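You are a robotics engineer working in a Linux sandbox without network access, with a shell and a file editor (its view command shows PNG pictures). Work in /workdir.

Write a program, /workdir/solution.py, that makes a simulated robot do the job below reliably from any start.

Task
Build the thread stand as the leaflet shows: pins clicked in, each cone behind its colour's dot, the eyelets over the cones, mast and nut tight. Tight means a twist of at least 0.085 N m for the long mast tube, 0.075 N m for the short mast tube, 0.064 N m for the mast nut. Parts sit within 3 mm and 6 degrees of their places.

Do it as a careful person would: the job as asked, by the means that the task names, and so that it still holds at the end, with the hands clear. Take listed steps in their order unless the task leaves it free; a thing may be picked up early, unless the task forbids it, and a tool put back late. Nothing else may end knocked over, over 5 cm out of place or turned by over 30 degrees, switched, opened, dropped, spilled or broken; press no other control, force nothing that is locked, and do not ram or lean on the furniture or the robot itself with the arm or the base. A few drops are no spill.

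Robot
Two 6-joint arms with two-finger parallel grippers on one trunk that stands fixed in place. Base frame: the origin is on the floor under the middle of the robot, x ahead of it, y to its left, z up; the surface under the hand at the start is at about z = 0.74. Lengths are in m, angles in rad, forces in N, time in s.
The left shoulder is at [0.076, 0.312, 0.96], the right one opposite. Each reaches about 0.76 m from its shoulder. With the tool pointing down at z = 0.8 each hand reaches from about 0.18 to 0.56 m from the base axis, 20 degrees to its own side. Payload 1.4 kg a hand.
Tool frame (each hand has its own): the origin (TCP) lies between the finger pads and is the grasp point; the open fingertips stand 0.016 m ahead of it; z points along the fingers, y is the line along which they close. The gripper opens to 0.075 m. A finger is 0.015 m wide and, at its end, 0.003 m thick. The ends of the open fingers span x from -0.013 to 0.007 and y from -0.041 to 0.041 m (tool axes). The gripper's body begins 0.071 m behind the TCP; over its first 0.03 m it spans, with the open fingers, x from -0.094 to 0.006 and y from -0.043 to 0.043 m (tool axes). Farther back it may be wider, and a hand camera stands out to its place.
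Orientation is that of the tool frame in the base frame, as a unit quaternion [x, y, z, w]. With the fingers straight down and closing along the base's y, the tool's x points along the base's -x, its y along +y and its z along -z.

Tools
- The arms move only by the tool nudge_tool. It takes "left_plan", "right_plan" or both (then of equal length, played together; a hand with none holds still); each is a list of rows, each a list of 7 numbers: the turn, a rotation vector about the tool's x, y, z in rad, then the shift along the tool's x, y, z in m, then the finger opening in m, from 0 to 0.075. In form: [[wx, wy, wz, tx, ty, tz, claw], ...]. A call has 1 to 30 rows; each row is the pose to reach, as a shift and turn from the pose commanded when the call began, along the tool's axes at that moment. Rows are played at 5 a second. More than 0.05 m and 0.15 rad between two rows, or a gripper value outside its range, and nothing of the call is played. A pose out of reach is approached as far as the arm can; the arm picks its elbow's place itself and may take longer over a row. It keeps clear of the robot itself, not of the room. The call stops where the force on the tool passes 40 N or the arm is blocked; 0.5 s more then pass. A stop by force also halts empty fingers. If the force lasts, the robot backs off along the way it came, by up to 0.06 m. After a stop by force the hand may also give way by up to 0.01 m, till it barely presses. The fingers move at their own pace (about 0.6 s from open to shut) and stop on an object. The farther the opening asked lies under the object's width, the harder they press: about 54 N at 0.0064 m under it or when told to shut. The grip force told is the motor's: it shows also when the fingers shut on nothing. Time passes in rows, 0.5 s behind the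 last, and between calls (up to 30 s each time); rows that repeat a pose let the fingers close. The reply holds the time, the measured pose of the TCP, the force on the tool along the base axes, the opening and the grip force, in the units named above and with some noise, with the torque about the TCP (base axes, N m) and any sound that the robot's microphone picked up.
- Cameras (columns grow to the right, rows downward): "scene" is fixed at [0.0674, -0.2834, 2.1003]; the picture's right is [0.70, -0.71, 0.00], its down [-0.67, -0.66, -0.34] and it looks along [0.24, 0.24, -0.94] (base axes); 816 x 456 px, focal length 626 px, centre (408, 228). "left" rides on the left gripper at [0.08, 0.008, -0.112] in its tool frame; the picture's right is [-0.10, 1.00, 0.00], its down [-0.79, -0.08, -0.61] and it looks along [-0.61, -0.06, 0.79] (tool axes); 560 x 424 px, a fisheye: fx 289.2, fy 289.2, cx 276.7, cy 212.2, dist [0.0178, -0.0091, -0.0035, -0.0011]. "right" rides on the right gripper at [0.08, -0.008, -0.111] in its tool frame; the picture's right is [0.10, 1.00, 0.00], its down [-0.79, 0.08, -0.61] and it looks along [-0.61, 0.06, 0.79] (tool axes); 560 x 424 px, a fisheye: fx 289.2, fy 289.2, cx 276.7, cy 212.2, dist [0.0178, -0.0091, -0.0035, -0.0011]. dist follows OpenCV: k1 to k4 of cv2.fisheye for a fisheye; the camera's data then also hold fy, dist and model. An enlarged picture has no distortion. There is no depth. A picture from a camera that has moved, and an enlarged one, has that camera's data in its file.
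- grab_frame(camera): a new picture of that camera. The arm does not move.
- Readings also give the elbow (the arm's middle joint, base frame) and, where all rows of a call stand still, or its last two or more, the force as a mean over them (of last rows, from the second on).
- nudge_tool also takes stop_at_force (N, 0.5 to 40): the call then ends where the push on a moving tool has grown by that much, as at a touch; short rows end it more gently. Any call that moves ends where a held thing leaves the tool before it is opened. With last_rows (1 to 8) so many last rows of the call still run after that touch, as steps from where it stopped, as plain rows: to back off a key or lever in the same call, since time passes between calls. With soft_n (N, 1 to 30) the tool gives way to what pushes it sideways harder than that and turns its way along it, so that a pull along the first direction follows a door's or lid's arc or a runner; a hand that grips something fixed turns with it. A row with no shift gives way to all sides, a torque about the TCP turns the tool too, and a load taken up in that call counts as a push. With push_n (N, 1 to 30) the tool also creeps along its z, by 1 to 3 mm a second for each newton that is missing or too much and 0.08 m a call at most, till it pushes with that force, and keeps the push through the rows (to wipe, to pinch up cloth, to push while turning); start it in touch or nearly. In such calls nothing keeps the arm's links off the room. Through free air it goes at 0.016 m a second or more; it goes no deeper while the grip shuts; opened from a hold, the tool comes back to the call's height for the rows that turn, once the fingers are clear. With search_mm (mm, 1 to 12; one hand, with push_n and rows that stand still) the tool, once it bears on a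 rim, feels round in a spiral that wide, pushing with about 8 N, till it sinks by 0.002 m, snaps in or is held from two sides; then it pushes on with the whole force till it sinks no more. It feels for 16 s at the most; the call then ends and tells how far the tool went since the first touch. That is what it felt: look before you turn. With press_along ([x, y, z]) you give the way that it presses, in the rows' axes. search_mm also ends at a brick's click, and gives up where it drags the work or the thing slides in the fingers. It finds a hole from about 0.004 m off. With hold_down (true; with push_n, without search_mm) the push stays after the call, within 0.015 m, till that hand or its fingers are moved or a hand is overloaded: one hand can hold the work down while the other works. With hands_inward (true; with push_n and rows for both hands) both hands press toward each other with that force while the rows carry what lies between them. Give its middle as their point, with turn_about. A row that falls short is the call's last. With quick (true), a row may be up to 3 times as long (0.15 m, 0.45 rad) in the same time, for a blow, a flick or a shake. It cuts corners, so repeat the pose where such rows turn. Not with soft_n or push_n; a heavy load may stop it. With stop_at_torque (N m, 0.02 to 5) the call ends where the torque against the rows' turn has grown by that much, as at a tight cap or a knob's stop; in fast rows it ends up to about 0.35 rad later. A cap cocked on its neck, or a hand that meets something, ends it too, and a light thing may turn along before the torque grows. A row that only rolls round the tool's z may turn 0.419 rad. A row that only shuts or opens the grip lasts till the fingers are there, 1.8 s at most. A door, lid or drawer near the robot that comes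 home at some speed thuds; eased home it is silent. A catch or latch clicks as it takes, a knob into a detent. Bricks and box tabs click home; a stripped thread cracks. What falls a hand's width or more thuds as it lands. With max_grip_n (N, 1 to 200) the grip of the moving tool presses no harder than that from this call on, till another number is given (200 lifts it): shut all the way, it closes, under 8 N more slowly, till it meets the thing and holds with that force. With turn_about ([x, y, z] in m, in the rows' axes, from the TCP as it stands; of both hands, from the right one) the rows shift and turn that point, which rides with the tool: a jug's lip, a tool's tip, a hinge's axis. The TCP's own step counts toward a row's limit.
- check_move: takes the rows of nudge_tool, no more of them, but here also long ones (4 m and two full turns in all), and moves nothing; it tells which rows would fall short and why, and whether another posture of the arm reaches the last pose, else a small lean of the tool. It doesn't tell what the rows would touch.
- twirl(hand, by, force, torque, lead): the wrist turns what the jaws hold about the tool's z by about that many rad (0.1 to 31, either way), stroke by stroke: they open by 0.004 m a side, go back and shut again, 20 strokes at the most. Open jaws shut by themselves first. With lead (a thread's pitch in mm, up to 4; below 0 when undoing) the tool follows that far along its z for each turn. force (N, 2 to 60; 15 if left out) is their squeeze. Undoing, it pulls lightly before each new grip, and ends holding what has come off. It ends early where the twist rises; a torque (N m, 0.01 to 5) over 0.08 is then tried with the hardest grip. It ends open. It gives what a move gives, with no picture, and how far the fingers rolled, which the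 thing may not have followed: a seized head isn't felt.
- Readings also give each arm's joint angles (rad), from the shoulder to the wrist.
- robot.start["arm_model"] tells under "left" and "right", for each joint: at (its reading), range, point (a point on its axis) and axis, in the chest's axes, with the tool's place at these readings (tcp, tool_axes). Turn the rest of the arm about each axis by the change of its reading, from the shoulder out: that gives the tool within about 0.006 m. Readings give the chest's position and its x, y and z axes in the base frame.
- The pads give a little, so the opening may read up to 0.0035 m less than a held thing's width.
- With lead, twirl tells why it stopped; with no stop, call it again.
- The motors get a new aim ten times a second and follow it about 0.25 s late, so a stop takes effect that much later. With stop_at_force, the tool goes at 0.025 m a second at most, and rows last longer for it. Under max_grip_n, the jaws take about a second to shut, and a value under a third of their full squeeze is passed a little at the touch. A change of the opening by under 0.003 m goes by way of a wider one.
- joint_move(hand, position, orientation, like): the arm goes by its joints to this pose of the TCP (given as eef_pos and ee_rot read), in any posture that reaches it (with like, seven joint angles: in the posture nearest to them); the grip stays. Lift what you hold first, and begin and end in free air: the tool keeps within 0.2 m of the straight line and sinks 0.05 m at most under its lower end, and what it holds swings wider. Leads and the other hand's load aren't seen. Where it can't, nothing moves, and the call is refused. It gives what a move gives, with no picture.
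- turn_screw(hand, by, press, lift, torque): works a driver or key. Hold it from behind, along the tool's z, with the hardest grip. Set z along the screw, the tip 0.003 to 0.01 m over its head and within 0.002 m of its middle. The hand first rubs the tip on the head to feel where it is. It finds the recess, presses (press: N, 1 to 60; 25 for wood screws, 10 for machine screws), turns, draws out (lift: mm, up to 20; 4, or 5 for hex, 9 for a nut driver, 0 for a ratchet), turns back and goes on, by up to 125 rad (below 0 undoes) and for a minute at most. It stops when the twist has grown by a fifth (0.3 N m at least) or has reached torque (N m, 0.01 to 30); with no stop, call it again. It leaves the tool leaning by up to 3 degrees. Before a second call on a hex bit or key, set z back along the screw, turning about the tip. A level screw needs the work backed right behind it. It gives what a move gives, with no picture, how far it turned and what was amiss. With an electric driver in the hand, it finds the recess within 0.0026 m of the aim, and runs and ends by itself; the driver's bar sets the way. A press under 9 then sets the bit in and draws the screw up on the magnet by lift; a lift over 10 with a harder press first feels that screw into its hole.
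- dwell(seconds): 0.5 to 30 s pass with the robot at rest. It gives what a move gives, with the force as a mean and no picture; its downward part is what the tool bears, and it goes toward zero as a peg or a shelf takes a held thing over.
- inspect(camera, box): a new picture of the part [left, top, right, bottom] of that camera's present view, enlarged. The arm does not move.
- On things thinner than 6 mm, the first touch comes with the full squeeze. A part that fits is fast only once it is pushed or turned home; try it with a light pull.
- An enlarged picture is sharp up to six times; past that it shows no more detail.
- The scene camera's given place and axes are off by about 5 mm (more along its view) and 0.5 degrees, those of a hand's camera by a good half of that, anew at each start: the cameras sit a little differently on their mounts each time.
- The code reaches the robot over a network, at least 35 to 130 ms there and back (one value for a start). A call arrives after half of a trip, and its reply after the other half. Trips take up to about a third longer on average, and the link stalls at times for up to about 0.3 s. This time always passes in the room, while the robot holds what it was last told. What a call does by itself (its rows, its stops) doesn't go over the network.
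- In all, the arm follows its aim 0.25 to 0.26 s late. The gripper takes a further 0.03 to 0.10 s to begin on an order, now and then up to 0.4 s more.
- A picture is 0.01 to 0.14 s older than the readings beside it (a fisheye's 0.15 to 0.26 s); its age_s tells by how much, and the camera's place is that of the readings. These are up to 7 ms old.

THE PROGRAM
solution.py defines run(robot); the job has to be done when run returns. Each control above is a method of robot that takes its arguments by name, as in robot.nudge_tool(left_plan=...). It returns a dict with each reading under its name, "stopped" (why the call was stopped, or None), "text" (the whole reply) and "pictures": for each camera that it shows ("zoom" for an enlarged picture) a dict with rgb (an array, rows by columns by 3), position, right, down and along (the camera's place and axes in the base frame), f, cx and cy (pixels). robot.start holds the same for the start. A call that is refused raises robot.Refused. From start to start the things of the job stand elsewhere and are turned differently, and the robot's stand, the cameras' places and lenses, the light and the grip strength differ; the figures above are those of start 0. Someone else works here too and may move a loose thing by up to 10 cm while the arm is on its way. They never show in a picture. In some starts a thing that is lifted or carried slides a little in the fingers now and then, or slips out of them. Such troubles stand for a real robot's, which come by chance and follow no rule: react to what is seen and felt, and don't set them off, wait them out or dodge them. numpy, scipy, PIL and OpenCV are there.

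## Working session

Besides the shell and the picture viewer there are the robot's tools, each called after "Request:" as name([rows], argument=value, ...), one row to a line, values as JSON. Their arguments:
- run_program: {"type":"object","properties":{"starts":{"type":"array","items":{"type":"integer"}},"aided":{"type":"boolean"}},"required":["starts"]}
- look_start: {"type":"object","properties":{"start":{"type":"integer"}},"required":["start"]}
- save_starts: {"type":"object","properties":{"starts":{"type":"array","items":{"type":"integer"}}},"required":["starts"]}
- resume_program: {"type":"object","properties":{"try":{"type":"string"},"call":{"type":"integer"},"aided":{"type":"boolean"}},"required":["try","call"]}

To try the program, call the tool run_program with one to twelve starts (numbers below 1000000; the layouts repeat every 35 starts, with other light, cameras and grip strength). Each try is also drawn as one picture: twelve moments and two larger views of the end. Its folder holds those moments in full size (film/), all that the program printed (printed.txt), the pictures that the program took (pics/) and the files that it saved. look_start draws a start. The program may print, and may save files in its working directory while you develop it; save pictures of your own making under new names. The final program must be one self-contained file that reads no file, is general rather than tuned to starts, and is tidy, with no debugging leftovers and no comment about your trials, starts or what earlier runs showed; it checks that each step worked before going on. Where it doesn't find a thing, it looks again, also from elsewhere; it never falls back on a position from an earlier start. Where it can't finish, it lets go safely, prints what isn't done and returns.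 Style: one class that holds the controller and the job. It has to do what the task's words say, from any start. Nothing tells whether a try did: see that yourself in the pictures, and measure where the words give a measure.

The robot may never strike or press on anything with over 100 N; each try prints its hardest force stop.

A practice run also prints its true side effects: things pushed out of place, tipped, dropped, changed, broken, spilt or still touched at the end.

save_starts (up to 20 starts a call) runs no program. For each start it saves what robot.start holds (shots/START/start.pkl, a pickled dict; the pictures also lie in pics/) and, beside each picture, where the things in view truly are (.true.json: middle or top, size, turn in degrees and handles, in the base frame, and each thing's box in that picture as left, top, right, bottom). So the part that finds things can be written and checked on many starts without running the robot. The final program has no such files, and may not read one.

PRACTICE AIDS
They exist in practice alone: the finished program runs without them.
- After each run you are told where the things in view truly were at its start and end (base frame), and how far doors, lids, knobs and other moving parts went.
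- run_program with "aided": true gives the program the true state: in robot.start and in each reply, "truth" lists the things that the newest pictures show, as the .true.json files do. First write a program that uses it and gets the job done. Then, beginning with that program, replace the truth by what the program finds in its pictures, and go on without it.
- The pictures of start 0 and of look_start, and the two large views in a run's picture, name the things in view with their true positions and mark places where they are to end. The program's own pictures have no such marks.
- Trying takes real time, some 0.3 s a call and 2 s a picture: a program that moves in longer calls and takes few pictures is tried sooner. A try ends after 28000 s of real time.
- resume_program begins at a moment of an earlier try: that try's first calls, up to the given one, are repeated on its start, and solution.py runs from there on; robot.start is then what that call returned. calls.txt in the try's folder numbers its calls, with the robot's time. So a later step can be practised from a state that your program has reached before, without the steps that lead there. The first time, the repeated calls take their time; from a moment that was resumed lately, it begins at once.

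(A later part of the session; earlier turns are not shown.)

```bash
cd /workdir && cat src/c_shapes.py src/e_kit.py
```

```text
# ---------------------------------------------------------------- shapes (given in mm, kept in m)

def turned(profile, at=(0, 0)):
    """A convex piece turned about z from (height, radius) pairs: its corners, finely and coarsely."""
    def corners(count, swell):
        angles = np.arange(count) * 2 * np.pi / count
        return np.array([[at[0] + swell * r * np.cos(a), at[1] + swell * r * np.sin(a), z] for z, r in profile for a in angles])
    ends = (profile[0], profile[-1])
    fine, slope = corners(40, 1.0), (ends[1][1] - ends[0][1]) / (ends[1][0] - ends[0][0])
    bulge = max(r - ends[0][1] - slope * (z - ends[0][0]) for z, r in profile)
    profile = [(z, r + bulge) for z, r in ends]
    return fine, corners(12, 1.02)


def block(xs, ys, zs):
    return (np.array(list(itertools.product(xs, ys, zs)), float),) * 2


def faces_of(corners):
    """The planes that bound a convex piece, always fourteen of them."""
    planes = ConvexHull(np.asarray(corners, float) / 1000).equations
    return np.resize(planes[np.unique(planes.round(4) + 0.0, axis=0, return_index=True)[1]], (14, 4))


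def shape_of(*pieces, **more):
    """A shape's solid pieces, and points along its edges with the two faces that meet there."""
    edges = []
    for number, (corners, _) in enumerate(pieces):
        hull = ConvexHull(corners / 1000)
        for a, neighbours in enumerate(hull.neighbors):
            for b in neighbours[neighbours > a]:
                one, two = hull.equations[[a, b], :3]
                if one @ two < 0.9999:
                    start, end = hull.points[np.intersect1d(hull.simplices[a], hull.simplices[b])]
                    count = max(1, round(np.linalg.norm(end - start) / 0.002))
                    edges += [[*start + (end - start) * (k + 0.5) / count, *unit(end - start), *one, *two, number,
                               np.linalg.norm(end - start) / count] for k in range(count)]
    edges, corners = np.array(edges), np.vstack([piece[0] for piece in pieces]) / 1000
    cloud = edges[np.unique(np.rint(edges[:, :3] / 0.006), axis=0, return_index=True)[1], :3]
    return Record(cloud=cloud, points=edges[:, :3], along=edges[:, 3:6], faces=(edges[:, 6:9], edges[:, 9:12]), piece=edges[:, 12].astype(int),
                  lengths=edges[:, 13], solids=np.array([faces_of(piece[1]) for piece in pieces]), corners=corners,
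                  pieces=[piece[1] / 1000 for piece in pieces],
                  middle=(corners.min(axis=0) + corners.max(axis=0)) / 2, height=corners[:, 2].max(), **more)


def round_hull(*profile):
    """What a round part's silhouette is made from: its two widest rings, and how much it tapers."""
    (low, wide), (high, narrow) = profile
    rings = [(1.017 * r * np.cos(a), 1.017 * r * np.sin(a), z) for z, r in profile for a in np.arange(12) * np.pi / 6]
    return {'hull': np.array(rings) / 1000, 'taper': np.arctan2(wide - narrow, high - low)}


EYELETS = HOLES + [-0.045, 0, 0.007]
SHAPES = {
    'stud': shape_of(turned([(0, 5), (13, 5), (14, 4)]), shade=0),
    'rest': shape_of(turned([(0, 11), (16, 11)]), shade=0),
    'long tube': shape_of(turned([(0, 8.4), (115, 8.4)]), turned([(115, 3.8), (125.7, 3.8), (127, 2.8)]),
                          shade=0, shaft=(0.115, 0.0084), taper=0.0),
    'short tube': shape_of(turned([(0, 7), (80, 7)]), turned([(80, 2.8), (102.7, 2.8), (104, 2)]),
                           shade=0, shaft=(0.08, 0.007), taper=0.0),
    'pin': shape_of(turned([(0, 2.8), (1.2, 4), (11, 4)]), turned([(11, 7.5), (14, 7.5)]), turned([(14, 4), (95.2, 4), (97, 2.2)]),
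                    shade=0, shaft=(0.095, 0.004), taper=0.043),
    'holder': shape_of(turned([(0, 19), (2, 19), (33, 14.6), (34, 13.6)]), shade=1, bores=(0.0045, 0.0045), **round_hull((0, 19), (34, 14.4))),
    'cone': shape_of(turned([(0, 22), (6, 22)]), turned([(6, 25), (9, 26), (87, 18.5), (90, 16.5)]),
                     turned([(90, 12), (100, 11)]), shade=0, bores=(0.0195, 0.009), **round_hull((7, 26), (88, 18))),
    'nut': shape_of(turned([(0, 10), (2, 12), (13, 12), (14, 11)]), shade=1, bores=(0.003, 0.003), **round_hull((0.5, 11.8), (13.7, 11.8))),
    'arm': shape_of(turned([(0, 9), (14, 9)]), block((-6, 6), (-108, -6), (3, 11)), block((-6, 6), (6, 108), (3, 11)),
                    *(turned([(5.5, 6), (8.5, 6)], at) for at in EYELETS[:, :2] * 1000), shade=0),
}
STUD = np.array([0.045, 0.0, 0.0])


def solids_at(solids, frame):
    normals = solids[..., :3] @ frame[:3, :3].T
    return np.concatenate([normals, solids[..., 3:] - normals @ frame[:3, 3:]], axis=-1)


def outside(solids, points):
    """How far points lie outside the nearest of some solids (negative: inside)."""
    heights = solids[..., :3] @ points.reshape(-1, 3).T + solids[..., 3:]
    return heights.max(axis=1).min(axis=0).reshape(points.shape[:-1])


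BOARD, TABLE = -0.018, -0.029
BENCH = shape_of(block((-190, 110), (-320, 320), (-29, -18)), block((-48, 58), (-136, 136), (-18, 0)))
GROUND = np.vstack([BENCH.solids, [faces_of(block((-900, 900), (-900, 900), (-200, -29))[0])]])
WALL = faces_of(block((-900, 900), (630, 900), (-200, 900))[0])
ANY_LEAFLET = np.array([(x + z / 2, y, z) for x in (150, 500) for y in (-330, 320) for z in (-29, 260)])
LEAFLET = np.array([(x, y, z) for x, z in ((-5, 0), (152, 260), (200, 260), (200, 0)) for y in (-220, 220)], float)
UNSEEN = faces_of(block((-240, 200), (-600, 600), (-200, 113))[0])
TRUNK = faces_of(block((-300, 157), (-450, 450), (770, 862))[0])


def ground_at(places):
    """The height of the plate, the board or the table under some places."""
    x, y = np.asarray(places)[..., 0], np.abs(np.asarray(places)[..., 1])
    return np.where((np.abs(x - 0.005) < 0.053) & (y < 0.136), 0, np.where((np.abs(x + 0.04) < 0.15) & (y < 0.32), BOARD, TABLE))


def table_cells(step, middle=(0, 0), radius=1.0):
    """A grid of places on the ground, over the part of the table that the hands work on."""
    places = np.mgrid[-0.23:0.171:step, -0.44:0.481:step].reshape(2, -1).T
    places = places[np.linalg.norm(places - middle[:2], axis=1) < radius]
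    return np.c_[places, ground_at(places)]


def wedge(*sections):
    """The corners of a piece of a finger, from sections given as (z, back edge, thickness)."""
    return np.array([(x, y, z) for z, back, thick in sections for x in (7, back) for y in (0, thick)], float)


FINGER = [wedge((16, -7, 3.5), (-15, -30, 10)), wedge((-15, -30, 10), (-35, -64, 28)), wedge((-35, -64, 28), (-45, -92, 30), (-56, -92, 30))]
BODY = [block(*spans)[0] for spans in (((-94, 7), (-48, 48), (-55, -90)), ((-74, -14), (-30, 30), (-90, -200)),
                                       ((-14, 70), (-12, 12), (-112, -135)), ((66, 100), (-22, 22), (-104, -140)))]
FINGERTIPS = shape_of(*[((wedge((17, -6.4, 2.3), (-14, -29.5, 8.2)).clip(None, [6, 99, 99]) + [-1, 38.5, 0]) * [1, sign, 1],) * 2
                        for sign in (1, -1)], shade=1)
FINGERTIPS.lengths[FINGERTIPS.points[:, 2] < -0.0135] = 0


HAND_BALLS = np.array([(0, 0, -5, 45), (-20, 22, -55, 40), (-20, -22, -55, 40), (-65, 22, -60, 40), (-65, -22, -60, 40),
                       (-44, 0, -120, 35), (-44, 0, -160, 35), (20, 0, -123, 20), (50, 0, -123, 20), (83, 0, -122, 25)]) / 1000


@functools.lru_cache(maxsize=None)
def gripper_at(gap_mm):
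    pieces = [(piece + [0, gap_mm / 2, 0]) * [1, sign, 1] for piece in FINGER for sign in (1, -1)] + BODY
    return Record(solids=np.array([faces_of(piece) for piece in pieces]), corners=np.vstack(pieces) / 1000)


def gripper(gap):
    """The fingers and the gripper's body in the tool's frame, as solids and as their corners."""
    return gripper_at(int(round(gap * 1000)))


def blocked(solids, eye, points, swell, through=1.0):
    """Which solids stand between the eye and each point (through above 1: also behind it)."""
    start = solids[..., :3] @ eye + solids[..., 3] - swell
    rate = np.einsum('skd,nd->nsk', solids[..., :3], points - eye)
    cross = -start / np.where(np.abs(rate) < 1e-9, 1e-9, rate)
    enter = np.where(rate <= -1e-9, cross, 0).max(axis=2)
    return enter < np.minimum(np.where(rate > -1e-9, cross, through).min(axis=2), through)


def unhidden(lens, camera, solids):
    """A mask of the pixels that see past some solids."""
    height, width = lens.rgb.shape[:2]
    pixels = np.mgrid[1.5:height:4, 1.5:width:4][::-1].transpose(1, 2, 0)
    hidden = blocked(solids, camera[:3, 3], carry(camera, local_rays(lens, pixels.reshape(-1, 2))), 0.003).any(axis=1)
    mask = in_picture(lens, pixels, 5) & ~hidden.reshape(pixels.shape[:2])
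    return cv2.resize(np.float32(mask), (width, height), interpolation=cv2.INTER_NEAREST)


# ---------------------------------------------------------------- fitting outlines to pictures

def outline(shape, frame, view, screens):
    """A shape's outline where the view shows it: points, pixels, and the outward direction there."""
    eye = carry(inverse(frame), view.pose[:3, 3])
    sight = eye - shape.points
    keep = np.flatnonzero(((sight * shape.faces[0]).sum(axis=1) > 0) != ((sight * shape.faces[1]).sum(axis=1) > 0))
    own = blocked(shape.solids, eye, shape.points[keep], 0.0003, 3.0)
    own[np.arange(len(keep)), shape.piece[keep]] = False
    keep = keep[~own.any(axis=1)]
    points = carry(frame, shape.points[keep])
    pixels = project(view, points)
    along = project(view, points + 0.001 * shape.along[keep] @ frame[:3, :3].T) - pixels
    outward = project(view, points + 0.001 * (shape.faces[0] + shape.faces[1])[keep] @ frame[:3, :3].T) - pixels
    normals = unit(along[:, ::-1] * [1, -1])
    normals *= np.sign((normals * outward).sum(axis=1, keepdims=True))
    scale = view.f / np.linalg.norm(sight[keep], axis=1)
    weights = np.minimum(np.linalg.norm(along, axis=1) * shape.lengths[keep] * 1000 / np.maximum(3, 0.002 * scale), 1)
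    shown = in_picture(view, pixels, 6) & ((points - view.pose[:3, 3]) @ view.pose[:3, 2] > 0.02)
    if hasattr(view, 'free'):
        shown &= sample(view.free, pixels[None])[0] > 0.99
    if len(screens) and shown.any():
        shown[shown] = ~blocked(screens, view.pose[:3, 3], points[shown], 0.0012, 0.985).any(axis=1)
    return Record(points=points[shown], pixels=pixels[shown], normals=normals[shown], weights=weights[shown], scale=scale[shown])


def edge_strength(view, pixels, normals, reach, shade):
    """How much of an edge lies at each half pixel along the normals, from 0 to 1.
    With shade 1 only edges that grow brighter outward count."""
    offsets = np.arange(-2 * reach - 2, 2 * reach + 3) / 2
    line = pixels[:, None] + normals[:, None] * offsets[:, None]
    side = normals[:, None, ::-1] * [1, -1]
    strip = np.log(sum(sample(view.rgb, line + k * side) for k in (-1, 0, 1)) / 3 + 25)
    slope = gaussian_filter1d(strip, 1.6 if view.bend is not None else 2.4, axis=1, order=1, mode='nearest')[:, 2:-2] * 2
    size = np.sqrt((slope ** 2).mean(axis=2) + 3 * slope.var(axis=2))
    if shade:
        size *= slope.mean(axis=2) * shade > 0
    ridge = np.maximum(size - gaussian_filter1d(size, 3, axis=1, mode='nearest'), 0)
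    return ridge / (0.008 + cv2.dilate(ridge, np.ones((1, 9), np.uint8))) * np.tanh(size / (0.12 if shade else 0.05)) ** 0.5


def best_shift(strength, slopes, weights, search):
    """The parameters (in units of their spreads) that lay most outline points on edges.
    slopes tells by how many pixels each of them moves each point along its normal."""
    rows, half = np.arange(len(strength)), strength.shape[1] // 2
    offsets = (np.arange(strength.shape[1]) - half) / 2
    count, starts = slopes.shape[1], np.zeros((1, slopes.shape[1]))
    if search:
        spread = np.linalg.norm(slopes, axis=1).mean()
        wide = cv2.dilate(strength, np.ones((1, 2 * int(1 + spread / 4) + 1), np.uint8))
        tries = np.random.default_rng(0).normal(size=(3000, count)) * np.linspace(0.2, 1.3, 3000)[:, None]
        cells = np.clip(np.rint(2 * tries @ slopes.T).astype(int) + half, 0, 2 * half)
        order = np.argsort(0.5 * (tries ** 2).sum(axis=1) - wide[rows, cells] @ weights)
        for shift in tries[order[:60]]:
            if len(starts) < 7 and np.abs((starts - shift) @ slopes.T).mean(axis=1).min() > 1 + spread / 6:
                starts = np.vstack([starts, shift])
    best = None
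    for shift in starts:
        for width in (3, 2, 1.5, 1, 1, 0.8, 0.8) if search else (1.5, 1, 1, 0.8, 0.8, 0.8):
            due = slopes @ shift
            pull = strength * np.exp(-0.5 * ((offsets - due[:, None]) / width) ** 2)
            mass = pull.sum(axis=1) + 1e-9
            trust = weights * mass / (mass + 0.7)
            grip = slopes.T @ (slopes * trust[:, None]) / width ** 2 + np.eye(count)
            target = due + 1.4 * (pull @ offsets / mass - due)
            shift = np.linalg.solve(grip, slopes.T @ (trust * target) / width ** 2)
        hits = (strength * (np.abs(offsets - (slopes @ shift)[:, None]) < 0.8)).max(axis=1)
        score = hits @ weights - 0.5 * shift @ shift
        if best is None or score > best.score:
            best = Record(shift=shift, score=score, share=hits @ weights / weights.sum(), grip=grip)
    return best


def fit_shape(shape, frame, sights, moves):
    """Fits a shape's pose to views. sights holds (view, solids that may hide it); moves holds the ways
    the pose may be off, each a shift and a turn about the shape's middle of a likely size.
    Gives the pose, the share of the outline that lies on edges, and how much outline was seen."""
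    moves = np.array(moves, float)
    best = Record(frame=frame, share=0.0, seen=0.0, score=0.0)
    for search in (True, False):
        middle, parts = carry(frame, shape.middle), []
        for view, screens in sights:
            line = outline(shape, frame, view, screens)
            if line.weights.sum() > 3:
                moved = line.points + 0.01 * (moves[:, None, :3] + np.cross(moves[:, None, 3:], line.points - middle))
                line.slopes = (100 * (project(view, moved) - line.pixels) * line.normals).sum(axis=2).T
                parts.append((view, line))
        if not parts:
            return best
        slopes = np.vstack([np.c_[line.slopes, np.outer(line.scale * (0.0005 if shape.shade else 0.0002), np.eye(len(parts))[k])]
                            for k, (_, line) in enumerate(parts)])
        reach = int(np.clip(2.5 * np.linalg.norm(slopes, axis=1).max(), 6, 70)) if search else 6
        strength = np.vstack([edge_strength(view, line.pixels, line.normals, reach, shape.shade) for view, line in parts])
        weights = np.concatenate([line.weights for _, line in parts])
        best = best_shift(strength, slopes, weights, search)
        step = best.shift[:len(moves)] @ moves
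        frame = pose(middle + step[:3], spin(step[3:])) @ pose(-middle) @ frame
        best.frame, best.seen = frame, weights.sum()
    return best


def slides(*sizes):
    return [[*np.eye(3)[k] * size, 0, 0, 0] for k, size in enumerate(sizes) if size]


def tilts(*sizes):
    return [[0, 0, 0, *np.eye(3)[k] * size] for k, size in enumerate(sizes) if size]


# ---------------------------------------------------------------- the kit

KIT = [('cone', colour) for colour in COLOURS] + [(kind, None) for kind in 4 * ['holder', 'pin'] + ['nut', 'arm', 'long tube', 'short tube']]
HOVER, STAND_OFF, LIFT = 0.02, 0.05, 0.035
LEANS = np.array([-60, -45, -25, 0, 15, 30, 38, 45, 52, 60, 67, 75, 90, 120]) * DEG


def handling(holds, width, opening, squeeze, sure, stands=False, early=(0,), rests=(), headings=range(0, 360, 10), thread=None):
    """How a kind of part is handled; lengths in mm, forces in N.
    holds: the heights where it may be pinched, each with how far ahead of the pads' middle; width: what the fingers then span.
    sure: the score from which a sighting of it is believed. stands: whether it may be stood on the table.
    early: how far above its seat it may be let go. rests: where blocks stand under it on the board."""
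    options = np.array([(height / 1000, ahead / 1000, lean, 0.6 * rank + abs(lean - 0.75))
                        for rank, (height, ahead) in enumerate(holds) for lean in LEANS])
    grasps = pose(options[:, None, :1] * UP, leaning(np.array(headings) * DEG, options[:, 2:3])) @ pose(-options[:, None, 1:2] * UP)
    return Record(grasps=grasps, costs=options[:, 3:], hold=options[0, :2], width=width / 1000, opening=opening / 1000, squeeze=squeeze,
                  sure=sure, stands=stands, early=np.array(early) / 1000, rests=np.array(rests) / 1000, thread=thread)


def thread(run, turns, squeeze, twist, proof):
    """run: how far (mm) a part is drawn in by its thread, in about so many turns. It is turned with the squeeze (N) until
    the twist (N m) is felt, and then pulled up with the proof squeeze, at which the fingers slip before the thread suffers."""
    return Record(run=run / 1000, turns=turns, squeeze=squeeze, twist=twist, proof=proof)


HANDLING = {
    'cone': handling([(78, 0)], 39, 58, 30, 0.55, stands=True),
    'holder': handling([(21, 4), (25, 9)], 33, 54, 30, 0.6, stands=True, early=(0, 15, 30)),
    'nut': handling([(14, 8), (10, 12)], 24, 40, 25, 0.55, stands=True, thread=thread(6, 6.5, 16, 0.09, 28)),
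    'arm': handling([(11, 8)], 18, 36, 40, 0.6, rests=[(0, -70), (0, 70)], headings=(80, 90, 100, 260, 270, 280)),
    'pin': handling([(80, 0), (84, 12)], 8, 30, 200, 0.5, rests=[(0, 0)]),
    'long tube': handling([(100, 0), (90, 10)], 17, 40, 200, 0.5, rests=[(0, 0)], thread=thread(4, 3.2, 32, 0.12, 40)),
    'short tube': handling([(68, 0), (64, 10)], 14, 36, 200, 0.5, rests=[(0, 0)], thread=thread(4, 3.2, 32, 0.12, 48)),
}


def upright(frame, place):
    """A part's frame set upright at a place, turned as little as that needs."""
    axis = np.cross(frame[:3, 2], UP)
    return pose(place, spin(unit(axis) * np.arctan2(np.linalg.norm(axis), frame[2, 2])) @ frame[:3, :3])


def levelled(frame):
    """A round part's frame turned about its own axis until its y is level."""
    across = unit(np.cross(UP, frame[:3, 2])) if abs(frame[2, 2]) < 0.99 else unit(np.cross(frame[:3, 2], [1, 0, 0]))
    return pose(frame[:3, 3], np.stack([np.cross(across, frame[:3, 2]), across, frame[:3, 2]], axis=1))
```

```bash
cd /workdir && cat src/m_class.py
```

```text
# ---------------------------------------------------------------- the arm's errors and bulk

FIT_SPREAD = np.r_[np.array([8, 1, 1, 3, 2, 2]) * DEG, [0.06] * 3, [0.0004] * 3, [0.35 * DEG] * 3, [0.02] * 3]
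LINK_RADIUS, FAR = 0.045, 0.03
TABLE_HEIGHT = 0.74


def true_frames(arm, q, fit):
    """Where the tool and the camera truly are at these read joint angles, by a fit of the arm's errors."""
    tool = arm.root @ forward(arm.links, q + joint_errors(arm, q, fit))
    tool[..., :3, 3] += fit[6:9]
    return tool, tool @ pose(fit[9:12], spin(fit[12:15])) @ arm.eye


def joint_errors(arm, q, fit):
    """Fixed offsets, and sag that grows with each pitch joint's lever to the hand's weight."""
    tool, chain = forward(arm.links, q, joints=True)
    lever = (chain[..., 3:, :] + 0.06 * tool[..., None, :3, 2] - chain[..., :3, :])[..., :2]
    errors = np.zeros(np.shape(q)) + fit[:6]
    errors[..., 1:4] += fit[15:18] * (lever[..., 0] * np.cos(q[..., :1]) + lever[..., 1] * np.sin(q[..., :1]))
    return errors


def fit_errors(arm):
    """The arm's errors that best explain all its sightings of the plate's marks."""
    q = np.array([s.q for s in arm.sightings])
    owner = np.concatenate([[k] * len(s.points) for k, s in enumerate(arm.sightings)])
    points, seen = (np.vstack([getattr(s, name) for s in arm.sightings]) for name in ('points', 'rays'))

    def misses(scaled):
        cameras = true_frames(arm, q, scaled * FIT_SPREAD)[1][owner]
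        due = unit(np.einsum('nij,ni->nj', cameras[:, :3, :3], points - cameras[:, :3, 3]))
        return np.r_[((due - seen) / 0.002).ravel(), scaled]

    return least_squares(misses, arm.fit / FIT_SPREAD, loss='soft_l1', f_scale=3, max_nfev=25).x * FIT_SPREAD


def link_balls(arm, q):
    """Points along the arm from the elbow to the wrist."""
    chain = carry(arm.root, forward(arm.links, q, joints=True)[1]) + arm.fit[6:9]
    mix = np.array([[0.5, 0.5, 0, 0], [0, 1, 0, 0], [0, 0.75, 0.25, 0], [0, 0.5, 0.5, 0], [0, 0.25, 0.75, 0], [0, 0, 1, 0], [0, 0, 0, 1]])
    return mix @ chain


# ---------------------------------------------------------------- the controller and the job

class ThreadStandBuilder:

    def __init__(self, robot):
        self.robot = robot
        self.reply = start = robot.start
        chest = pose(start['chest position'], np.array(start['chest axes']).T)
        self.arms = {}
        for side in SIDES:
            model, lens = start['arm_model'][side], view_of(start['pictures'][side])
            tool = chest @ pose(model['tcp'], Rotation.from_matrix(np.array(model['tool_axes']).T).as_matrix())
            mount = inverse(tool) @ lens.told
            self.arms[side] = Record(links=links_of(start, side), root=pose([-0.4, 0, TABLE - TABLE_HEIGHT]), fit=np.zeros(18),
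                                     sightings=[], lens=lens, mount=mount, eye=mount, eye_shifts=[], masks={},
                                     aim=tool, opening=OPEN, held=None)
        self.plate = np.eye(4)
        self.stud = Record(kind='stud', frame=pose(STUD), seat=pose(STUD))
        self.parts = [self.stud] + [Record(kind=kind, colour=colour, frame=None, seat=None, near=None) for kind, colour in KIT]
        self.fixtures = [BENCH.cloud]
        self.leaflet = ANY_LEAFLET / 1000
        self.first_views = []
        self.sounds = []

    # ------------------------------------------------------------ readings

    def call(self, name, **arguments):
        reply = getattr(self.robot, name)(**arguments)
        if 'left_eef_pos' in reply:
            self.reply = reply
        if reply.get('heard'):
            self.sounds.append(str(reply['heard']))
        return reply

    def read(self, side):
        return pose(self.reply[side + '_eef_pos'], Rotation.from_quat(self.reply[side + '_ee_rot']).as_matrix())

    def gap(self, side):
        return self.reply[side + '_finger_gap']

    def to_true(self, side, read):
        arm = self.arms[side]
        return true_frames(arm, backward(arm.links, read)[0], arm.fit)[0]

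    def joints_for(self, side, tool):
        """The joint angles to be read where the tool truly has these poses, and the room to their limits."""
        arm = self.arms[side]
        q, room = backward(arm.links, inverse(arm.root) @ shifted(tool, -arm.fit[6:9]))
        q = q - joint_errors(arm, q, arm.fit)
        return q, np.minimum(room, np.minimum(q - arm.links.limits[:, 0], arm.links.limits[:, 1] - q).min(axis=-1))

    def tool(self, side):
        return self.to_true(side, self.read(side))

    def aim(self, side):
        return self.to_true(side, self.arms[side].aim)

    def frame_of(self, part):
        for side, arm in self.arms.items():
            if arm.held is part:
                return self.tool(side) @ part.grip
        return part.frame if part.seat is None else self.plate @ part.seat

    def known(self, skip=()):
        """The shape and pose of each part whose place is known."""
        return [(SHAPES[part.kind], self.frame_of(part)) for part in self.parts
                if part.frame is not None and not any(part is one for one in skip)]

    # ------------------------------------------------------------ moving

    def play(self, side, poses, opening=None, **options):
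        """Takes the tool through true poses with the fingers at one opening. True if nothing stopped it."""
        arm = self.arms[side]
        arm.opening = arm.opening if opening is None else opening
        rows, last = [], arm.aim
        for goal in forward(arm.links, self.joints_for(side, np.reshape(poses, (-1, 4, 4)))[0]):
            distance, angle = apart(last, goal)
            count = max(1, int(np.ceil(max(distance / 0.049, angle / 0.147))))
            rows.extend(between(last, goal, np.arange(1, count + 1) / count))
            last = goal
        while rows:
            steps = inverse(arm.aim) @ np.array(rows[:30])
            turns = spin_of(steps[:, :3, :3])
            count = int(np.argmax(np.r_[np.linalg.norm(turns, axis=1), 9] > 2.8))
            plan = np.c_[turns, steps[:, :3, 3], np.full(len(steps), arm.opening)][:count]
            reply = self.call('nudge_tool', **{side + '_plan': plan.tolist()}, **options)
            arm.aim, rows = rows[count - 1], rows[count:]
            distance, angle = apart(arm.aim, self.read(side))
            if reply['stopped'] or ('out of reach' in reply['text'] and (distance > 0.005 or angle > 2 * DEG)):
                arm.aim = self.read(side)
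                return False
        return True

    def settle(self, side, tool, within=0.0007):
        """Goes to a pose, makes up for what the soft joints leave over, and tells what is still missing."""
        extra = np.zeros(3)
        for _ in range(3):
            self.play(side, [shifted(tool, extra)] * 2)
            miss = tool[:3, 3] - self.tool(side)[:3, 3]
            if not within < np.linalg.norm(miss) < 0.008:
                break
            extra = np.clip(extra + 0.8 * miss, -0.004, 0.004)
        return np.linalg.norm(miss)

    # ------------------------------------------------------------ keeping clear

    def surroundings(self, side, skip=(), alone=False):
        """What a hand has to keep clear of, as balls and big solids; alone leaves the other arm out."""
        arm, other = self.arms[side], self.arms[OTHER[side]]
        clouds = self.fixtures + [carry(frame, shape.cloud) for shape, frame in self.known([arm.held, *skip])]
        balls = [np.pad(np.vstack(clouds), ((0, 0), (0, 1)))]
        if not alone:
            links = link_balls(other, backward(other.links, other.aim)[0])
            balls += [np.c_[carry(self.aim(OTHER[side]), HAND_BALLS[:, :3]), HAND_BALLS[:, 3] + 0.03],
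                      np.c_[links, np.full(len(links), LINK_RADIUS + 0.02)]]
        solids = [*GROUND, WALL, faces_of(1000 * self.leaflet), *self.trunk(side)]
        solids += [UNSEEN] * any(part.frame is None for part in self.parts)
        return Record(centres=np.vstack(balls)[:, :3].T.copy(), radii=np.vstack(balls)[:, 3], few=np.vstack([balls[0][::19], *balls[1:]]),
                      solids=np.array(solids))

    def trunk(self, side):
        arm = self.arms[side]
        return solids_at(TRUNK[None], shifted(arm.root, arm.fit[6:9]))

    def clearance(self, side, tools, gap, around, load=None):
        """How near the arm comes to anything at each of these poses, up to FAR; load is a held part."""
        solids, corners = gripper(gap).solids, gripper(gap).corners
        if load:
            solids = np.vstack([solids, solids_at(SHAPES[load.kind].solids, load.grip)])
            corners = np.vstack([corners, carry(load.grip, SHAPES[load.kind].cloud[::3])])
        low, high = corners.min(axis=0)[:, None] - FAR, corners.max(axis=0)[:, None] + FAR
        links = link_balls(self.arms[side], self.joints_for(side, tools)[0])
        rooms = np.minimum(outside(around.solids, carry(tools, corners)).min(axis=1) + 0.003,
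                           (cdist(links.reshape(-1, 3), around.few[:, :3]) - around.few[:, 3]).reshape(len(tools), -1).min(axis=1) - LINK_RADIUS)
        for k in np.flatnonzero(rooms > -0.002):
            local = tools[k, :3, :3].T @ (around.centres - tools[k, :3, 3:])
            near = np.maximum(low - local, local - high).max(axis=0) < around.radii
            rooms[k] = min(rooms[k], (outside(solids, local[:, near].T) - around.radii[near]).min(initial=FAR))
        return np.minimum(rooms, FAR)

    def way_to(self, side, goal, gap):
        """Poses that lead through free air to a goal, round whatever is in the way; None if there are none."""
        arm = self.arms[side]
        around, load = self.surroundings(side), arm.held
        ends = np.array([self.aim(side), goal])
        first, last = backward(arm.links, arm.aim)[0], self.joints_for(side, goal)[0]
        tight = self.clearance(side, ends, gap, around, load) - 0.002

        def poses(q):
            return true_frames(arm, q, arm.fit)[0]

        def leg(a, b, step):
            distance, angle = apart(*poses(np.array([a, b])))
            count = int(max(distance / 0.045, angle / 0.135, np.abs(b - a).max() / 0.16) / step) + 1
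            return poses(np.linspace(a, b, count + 1)[1:])

        def free(a, b):
            tools = leg(a, b, 0.35)
            away = np.linalg.norm(tools[:, None, :3, 3] - ends[:, :3, 3], axis=2)
            needed = np.minimum((np.minimum(tight, 0.012) + 0.15 * away).min(axis=1), 0.022)
            return all((self.clearance(side, tools[k::5], gap, around, load) >= needed[k::5]).all() for k in range(min(5, len(tools))))

        def vias(end, count):
            shifts = [up * UP - back * end[:3, 2] for up in (0, 0.03, 0.06, 0.1, 0.15, 0.22) for back in (0, 0.05, 0.1)]
            tools = [shifted(end, np.array(shifts[1:]))]
            if count:
                random = np.random.default_rng(1)
                places = end[:3, 3] + random.normal([-0.05, 0, 0.1], [0.07, 0.1, 0.06], (count, 3))
                tools.append(pose(places, spin(random.normal(0, 0.4, (count, 3))) @ end[:3, :3]))
            q, room = self.joints_for(side, np.vstack(tools))
            return list(q[room > 0.02])

        for count in (0, 30, 150):
            outs, ins, known = [first] + vias(ends[0], count), [last] + vias(ends[1], count), {}
            ways = sorted(itertools.product(range(len(outs)), range(len(ins))), key=lambda way: sum(
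                np.abs(b - a).max() + 0.1 * np.any(a != b) for a, b in itertools.pairwise([first, outs[way[0]], ins[way[1]], last])))
            for i, j in ways:
                legs = ((('out', i), first, outs[i]), (('in', j), ins[j], last), ((i, j), outs[i], ins[j]))
                legs = [(key, a, b) for key, a, b in legs if np.any(a != b)]
                if all(known[key] if key in known else known.setdefault(key, free(a, b)) for key, a, b in legs):
                    return [tool for _, a, b in legs for tool in (*leg(a, b, 1), poses(b))] or [goal]
                if len(known) > 400:
                    break
        return None

    def travel(self, side, goal, opening=None):
        """Takes the hand through free air to a pose. True if it got there."""
        way = self.way_to(side, goal, max(self.gap(side), opening or 0))
        return way is not None and self.play(side, way, opening)

    def park(self, side):
        """Takes a hand out of the way, high up on its own side."""
        rest = pose([0.27, 0.37 * SIGN[side], 1.04], leaning(0.2 * SIGN[side], 0.2))
        if apart(self.arms[side].aim, rest)[0] > 0.02 and not self.travel(side, self.to_true(side, rest)):
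            raise RuntimeError('the %s hand could not get out of the way' % side)

    # ------------------------------------------------------------ looking

    def place_view(self, view):
        arm = self.arms[view.side]
        view.tool, view.pose = true_frames(arm, view.q, arm.fit)
        return view

    def take(self, side, box=None):
        """A picture from a hand's camera, whole or enlarged, with the pose that it was truly taken from."""
        arm = self.arms[side]
        if box is None:
            view = view_of(self.call('grab_frame', camera=side)['pictures'][side])
        else:
            view = view_of(self.call('inspect', camera=side, box=[int(round(v)) for v in box])['pictures']['zoom'])
        view.side, view.gap = side, self.gap(side)
        view.q = backward(arm.links, view.told @ inverse(arm.mount))[0]
        self.place_view(view)
        if box is None:
            view.free = self.free_mask(side) * unhidden(view, view.pose, self.trunk(side))
        return view

    def zoom(self, side, points, margin=20):
        """An enlarged picture that shows these points."""
        arm = self.arms[side]
        pixels = to_pixels(arm.lens, carry(inverse(self.tool(side) @ arm.eye), np.reshape(points, (-1, 3))))
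        size = np.array(arm.lens.rgb.shape[1::-1])
        low = np.clip(pixels.min(axis=0) - margin, 0, size - 30)
        return self.take(side, [*low, *np.clip(pixels.max(axis=0) + margin, low + 30, size)])

    def free_mask(self, side):
        """Which pixels of a hand's camera see past its own gripper."""
        arm, gap = self.arms[side], round(self.gap(side) / 0.003) * 0.003
        if gap not in arm.masks:
            arm.masks[gap] = unhidden(arm.lens, arm.eye, gripper(gap).solids[:8])
        return arm.masks[gap]

    def screens(self, side, skip=(), own=True):
        """The solids that may hide something from a hand's camera."""
        other = OTHER[side]
        return np.vstack([solids_at(gripper(self.gap(side)).solids[:7 * own], self.tool(side)), self.trunk(side),
                          solids_at(gripper(self.gap(other)).solids, self.tool(other))]
                         + [solids_at(shape.solids, frame) for shape, frame in self.known(skip)])

    def outlooks(self, side, middles, dips, reaches, step=15):
        """Reachable tool poses from which the camera has a point in the clear part of its picture."""
        heading, dip, reach = (grid.ravel() for grid in np.meshgrid(np.arange(-150, 151, step) * DEG, np.array(dips) * DEG, reaches))
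        eyes = np.reshape(middles, (-1, 1, 3)) - reach[:, None] * leaning(heading, np.pi / 2 - dip)[:, :, 2]
        turns = leaning(heading, np.pi / 2 - dip - 18 * DEG)
        tools = pose(eyes - turns @ self.arms[side].eye[:3, 3], turns).reshape(-1, 4, 4)
        return tools[self.joints_for(side, tools)[1] > 0.08]

    def in_sight(self, side, tools, points):
        """For each tool pose and each point, whether the camera would show it past the gripper."""
        arm = self.arms[side]
        local = carry(inverse(tools @ arm.eye), points)
        shown = (sample(self.free_mask(side), to_pixels(arm.lens, local)) > 0.99) & (local[..., 2] > 0.05)
        for row, eye in zip(shown, (tools @ arm.eye)[:, :3, 3]):
            row[row] = ~blocked(self.trunk(side), eye, points[row], 0.005)[:, 0]
        return shown

    def go_to_best(self, side, tools, costs, suits=lambda tool: True):
        """Takes a hand to the cheapest of some poses that is clear and suits. Gives that pose's number, or None."""
        around, failures = self.surroundings(side), 0
        for k in np.argsort(costs):
            if costs[k] == np.inf or failures == 3:
                break
            if self.clearance(side, tools[k:k + 1], self.gap(side), around)[0] > 0.02 and suits(tools[k]):
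                if self.travel(side, tools[k]):
                    return k
                failures += 1
        return None

    def journey(self, side, tools):
        """How far the joints have to turn for each of these poses."""
        arm = self.arms[side]
        return np.abs(self.joints_for(side, tools)[0] - backward(arm.links, arm.aim)[0]).max(axis=-1)

    def look_at(self, sides, points, skip=(), eyes=(), dips=(35, 50, 65, 80)):
        """Takes one of some hands to where its camera shows all of some points, and from another direction than
        from the given eyes. Gives that hand, or None."""
        middle, options = np.mean(points, axis=0), []
        for side in sides:
            tools = self.outlooks(side, middle, dips, np.array([0.19, 0.23, 0.28, 0.34]) + 0.7 * np.ptp(points, axis=0).max() ** 1.5)
            sights = middle - (tools @ self.arms[side].eye)[:, :3, 3]
            alike = np.max((unit(sights) @ unit(middle - np.reshape(eyes, (-1, 3))).T) ** 2, axis=1, initial=0)
            costs = 2 * alike + 3 * np.linalg.norm(sights, axis=1) + 0.1 * self.journey(side, tools)
            options.append((side, tools, np.where(self.in_sight(side, tools, points).all(axis=1), costs, np.inf)))
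        for side, tools, costs in sorted(options, key=lambda option: option[2].min(initial=np.inf)):
            if len(sides) > 1:
                self.park(OTHER[side])
            screens, eye = self.screens(side, skip, own=False), self.arms[side].eye[:3, 3]
            if self.go_to_best(side, tools, costs, lambda tool: not blocked(screens, carry(tool, eye), points, 0.004).any()) is not None:
                return side
        return None

    # ------------------------------------------------------------ getting to know the arms and the table

    def find_fingertips(self, view):
        """Learns from a picture of the open fingers how the camera really sits on the hand."""
        arm = self.arms[view.side]
        fit = fit_shape(FINGERTIPS, np.eye(4), [(Record(**{**vars(view), 'pose': arm.mount}), [])], slides(0.003, 0.003, 0.003))
        if fit.share > 0.7:
            arm.eye_shifts.append(fit.frame[:3, 3])
            arm.eye = shifted(arm.mount, -np.median(arm.eye_shifts, axis=0))

    def learn_from(self, view):
        """Fits the arm's errors anew if the view shows the plate's marks."""
        arm = self.arms[view.side]
        if len(arm.eye_shifts) < 3:
            self.find_fingertips(view)
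        marks, pixels = match_marks(self.place_view(view))
        if len(marks) >= 5:
            arm.sightings.append(Record(q=view.q, points=MARKS[marks], rays=local_rays(view, pixels)))
            arm.fit = fit_errors(arm)
        return view

    def find_plate(self, side):
        """Looks about until the plate shows, and makes its frame the one that this arm works in."""
        arm = self.arms[side]
        for middle in ((0.03, 0), (0.03, 0.15), (0.03, -0.15), (-0.1, 0), (0.15, 0), (0.03, 0.3), (0.03, -0.3)):
            tools = self.outlooks(side, [*middle, 0], (55, 65), (0.33, 0.38))
            if self.go_to_best(side, tools, np.abs(tools[:, 0, 1]) + 3 * tools[:, 0, 3]) is not None:
                view = self.take(side)
                plate = plate_in(view, 0.0)
                if plate is not None:
                    for one in (arm, self.arms[OTHER[side]]):
                        one.root = one.root if one.sightings else inverse(plate) @ one.root
                    return self.learn_from(view)
        raise RuntimeError('the base plate is not to be seen')

    def calibrate(self, side):
        """Looks at the plate's marks in postures as unlike as can be, to learn where the hand truly is."""
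        arm = self.arms[side]
        views = [self.find_plate(side)]
        for _ in range(9):
            if len(arm.sightings) >= 6:
                break
            tools = self.outlooks(side, list(itertools.product([-0.018], (-0.06, 0, 0.06), (0, 0.06))), (22, 33, 45, 60, 75), (0.27, 0.33))
            novelty = cdist(self.joints_for(side, tools)[0], [view.q for view in views]).min(axis=1)
            costs = np.where(self.in_sight(side, tools, MARKS).all(axis=1), 0.15 * self.journey(side, tools) - novelty, np.inf)
            if self.go_to_best(side, tools, costs) is not None:
                views.append(self.learn_from(self.take(side)))
        if len(arm.sightings) < 4:
            raise RuntimeError("the %s camera does not make out the plate's marks" % side)
        return views

    def survey(self, cells, views=(), times=3, most=16, learn=False):
        """Takes pictures until each of some places has been seen from several directions."""
        views, middles = list(views), cells[np.unique(np.rint(cells[:, :2] / 0.11), axis=0, return_index=True)[1]]

        def sights(eyes, shown):
            ways = cells - eyes[:, None]
            return unit(ways) * (shown & (np.linalg.norm(ways, axis=2) < 0.45) & (unit(ways)[..., 2] < -0.55))[..., None]

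        def worth(ways, earlier):
            return np.linalg.norm(ways, axis=-1) * np.clip((1 - np.einsum('...nd,vnd->...nv', ways, earlier).max(axis=-1)) / 0.08, 0, 1)

        options = {}
        for side in SIDES:
            tools = self.outlooks(side, middles, (50, 62, 75), (0.28, 0.34), 30)
            tools = tools[tools[:, 2, 3] > 0.16]
            options[side] = tools, sights((tools @ self.arms[side].eye)[:, :3, 3], self.in_sight(side, tools, cells))
        for _ in range(most):
            earlier, need = np.zeros((1, len(cells), 3)), np.full(len(cells), float(times))
            for view in views:
                ways = sights(view.pose[None, :3, 3], sample(view.free, project(view, cells)[None]) > 0.99)
                earlier, need = np.vstack([earlier, ways]), np.maximum(need - worth(ways[0], earlier), 0)
            gains = {side: worth(ways, earlier) @ need / (1 + 0.1 * self.journey(side, tools)) for side, (tools, ways) in options.items()}
            side = max(SIDES, key=lambda side: gains[side].max(initial=0) * (1.3 if views and views[-1].side == side else 1))
            tools, ways = options[side]
            if gains[side].max(initial=0) < 0.04 * len(cells):
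                break
            self.park(OTHER[side])
            k = self.go_to_best(side, tools, np.where(gains[side] > 0.02 * len(cells), -gains[side], np.inf))
            if k is None:
                options[side] = tools[:0], ways[:0]
            else:
                views.append(self.learn_from(self.take(side)) if learn else self.take(side))
        return [self.place_view(view) for view in views]

    def take_stock(self):
        """Gets to know both arms, looks over the table and finds every part."""
        views = []
        for side in SIDES:
            self.park(OTHER[side])
            views += self.calibrate(side)
        views = self.survey(table_cells(0.04), views, times=4, learn=True)
        edge = find_leaflet(views)
        if edge is not None:
            self.leaflet = carry(edge, LEAFLET / 1000)
        self.first_views = self.search(views, table_cells(0.005))
        for part in self.parts:
            for place in HANDLING[part.kind].rests if part is not self.stud else ():
                self.fixtures.append(carry(part.frame, [*place, 0]) * [1, 1, 0] + BOARD * UP + SHAPES['rest'].cloud)

    def candidates(self, kind, colour, count, views, cells):
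        """Where some pictures seem to show a kind of part, apart from the parts whose places are known."""
        known = [carry(frame, piece) for shape, frame in self.known() for piece in shape.pieces]
        if kind == 'arm':
            found = find_arm(views, cells, known)
        elif hasattr(SHAPES[kind], 'shaft'):
            found = find_rods(kind, views, cells, known, count + 4)
        else:
            found = find_blobs(kind, colour or 'dark', views, cells, known, 1 if colour else count + 3)
        leaflet = faces_of(1000 * self.leaflet)[None]
        return sorted((one for one in found if outside(leaflet, one.frame[:3, 3]) > 0), key=lambda one: -one.score)

    def search(self, views, cells):
        """Finds every part whose place is not known, taking more pictures for as long as there is doubt."""
        for kind in HANDLING:
            shape = SHAPES[kind]
            for attempt in range(6):
                doubts = []
                for colour in dict.fromkeys(part.colour for part in self.missing(kind)):
                    lost = [part for part in self.missing(kind) if part.colour == colour]
                    for one in self.candidates(kind, colour, len(lost), views, cells):
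                        middle = carry(one.frame, shape.middle)
                        taken = [carry(frame, other.middle) for other, frame in self.known()] + doubts
                        if lost and np.linalg.norm(taken - middle, axis=1).min() > 1.5 * shape.corners[:, 0].max() + 0.004:
                            print('   cand', attempt, kind, colour, np.round(middle * 1000), round(np.degrees(np.arccos(min(1, one.frame[2, 2])))), round(one.score, 2))
                            if one.score > HANDLING[kind].sure - 0.025 * attempt:
                                lost.pop().frame = one.frame
                            elif one.score > 0.25 and len(doubts) < len(self.missing(kind)) + attempt % 2:
                                doubts.append(middle)
                if not self.missing(kind):
                    break
                for middle in doubts:
                    for _ in range(2):
                        side = self.look_at(SIDES, middle + circle(4, 0.025), eyes=[view.pose[:3, 3] for view in nearest_views(views, middle, 9)])
                        views += [self.take(side)] if side else []
                if attempt >= 2 or not doubts:
                    cells = table_cells(0.005)
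                    views = self.survey(table_cells(0.04), views, times=3 + attempt)
            else:
                raise RuntimeError('a %s is not to be found' % kind)
        return views

    def missing(self, kind):
        return [part for part in self.parts if part.kind == kind and part.frame is None]
```

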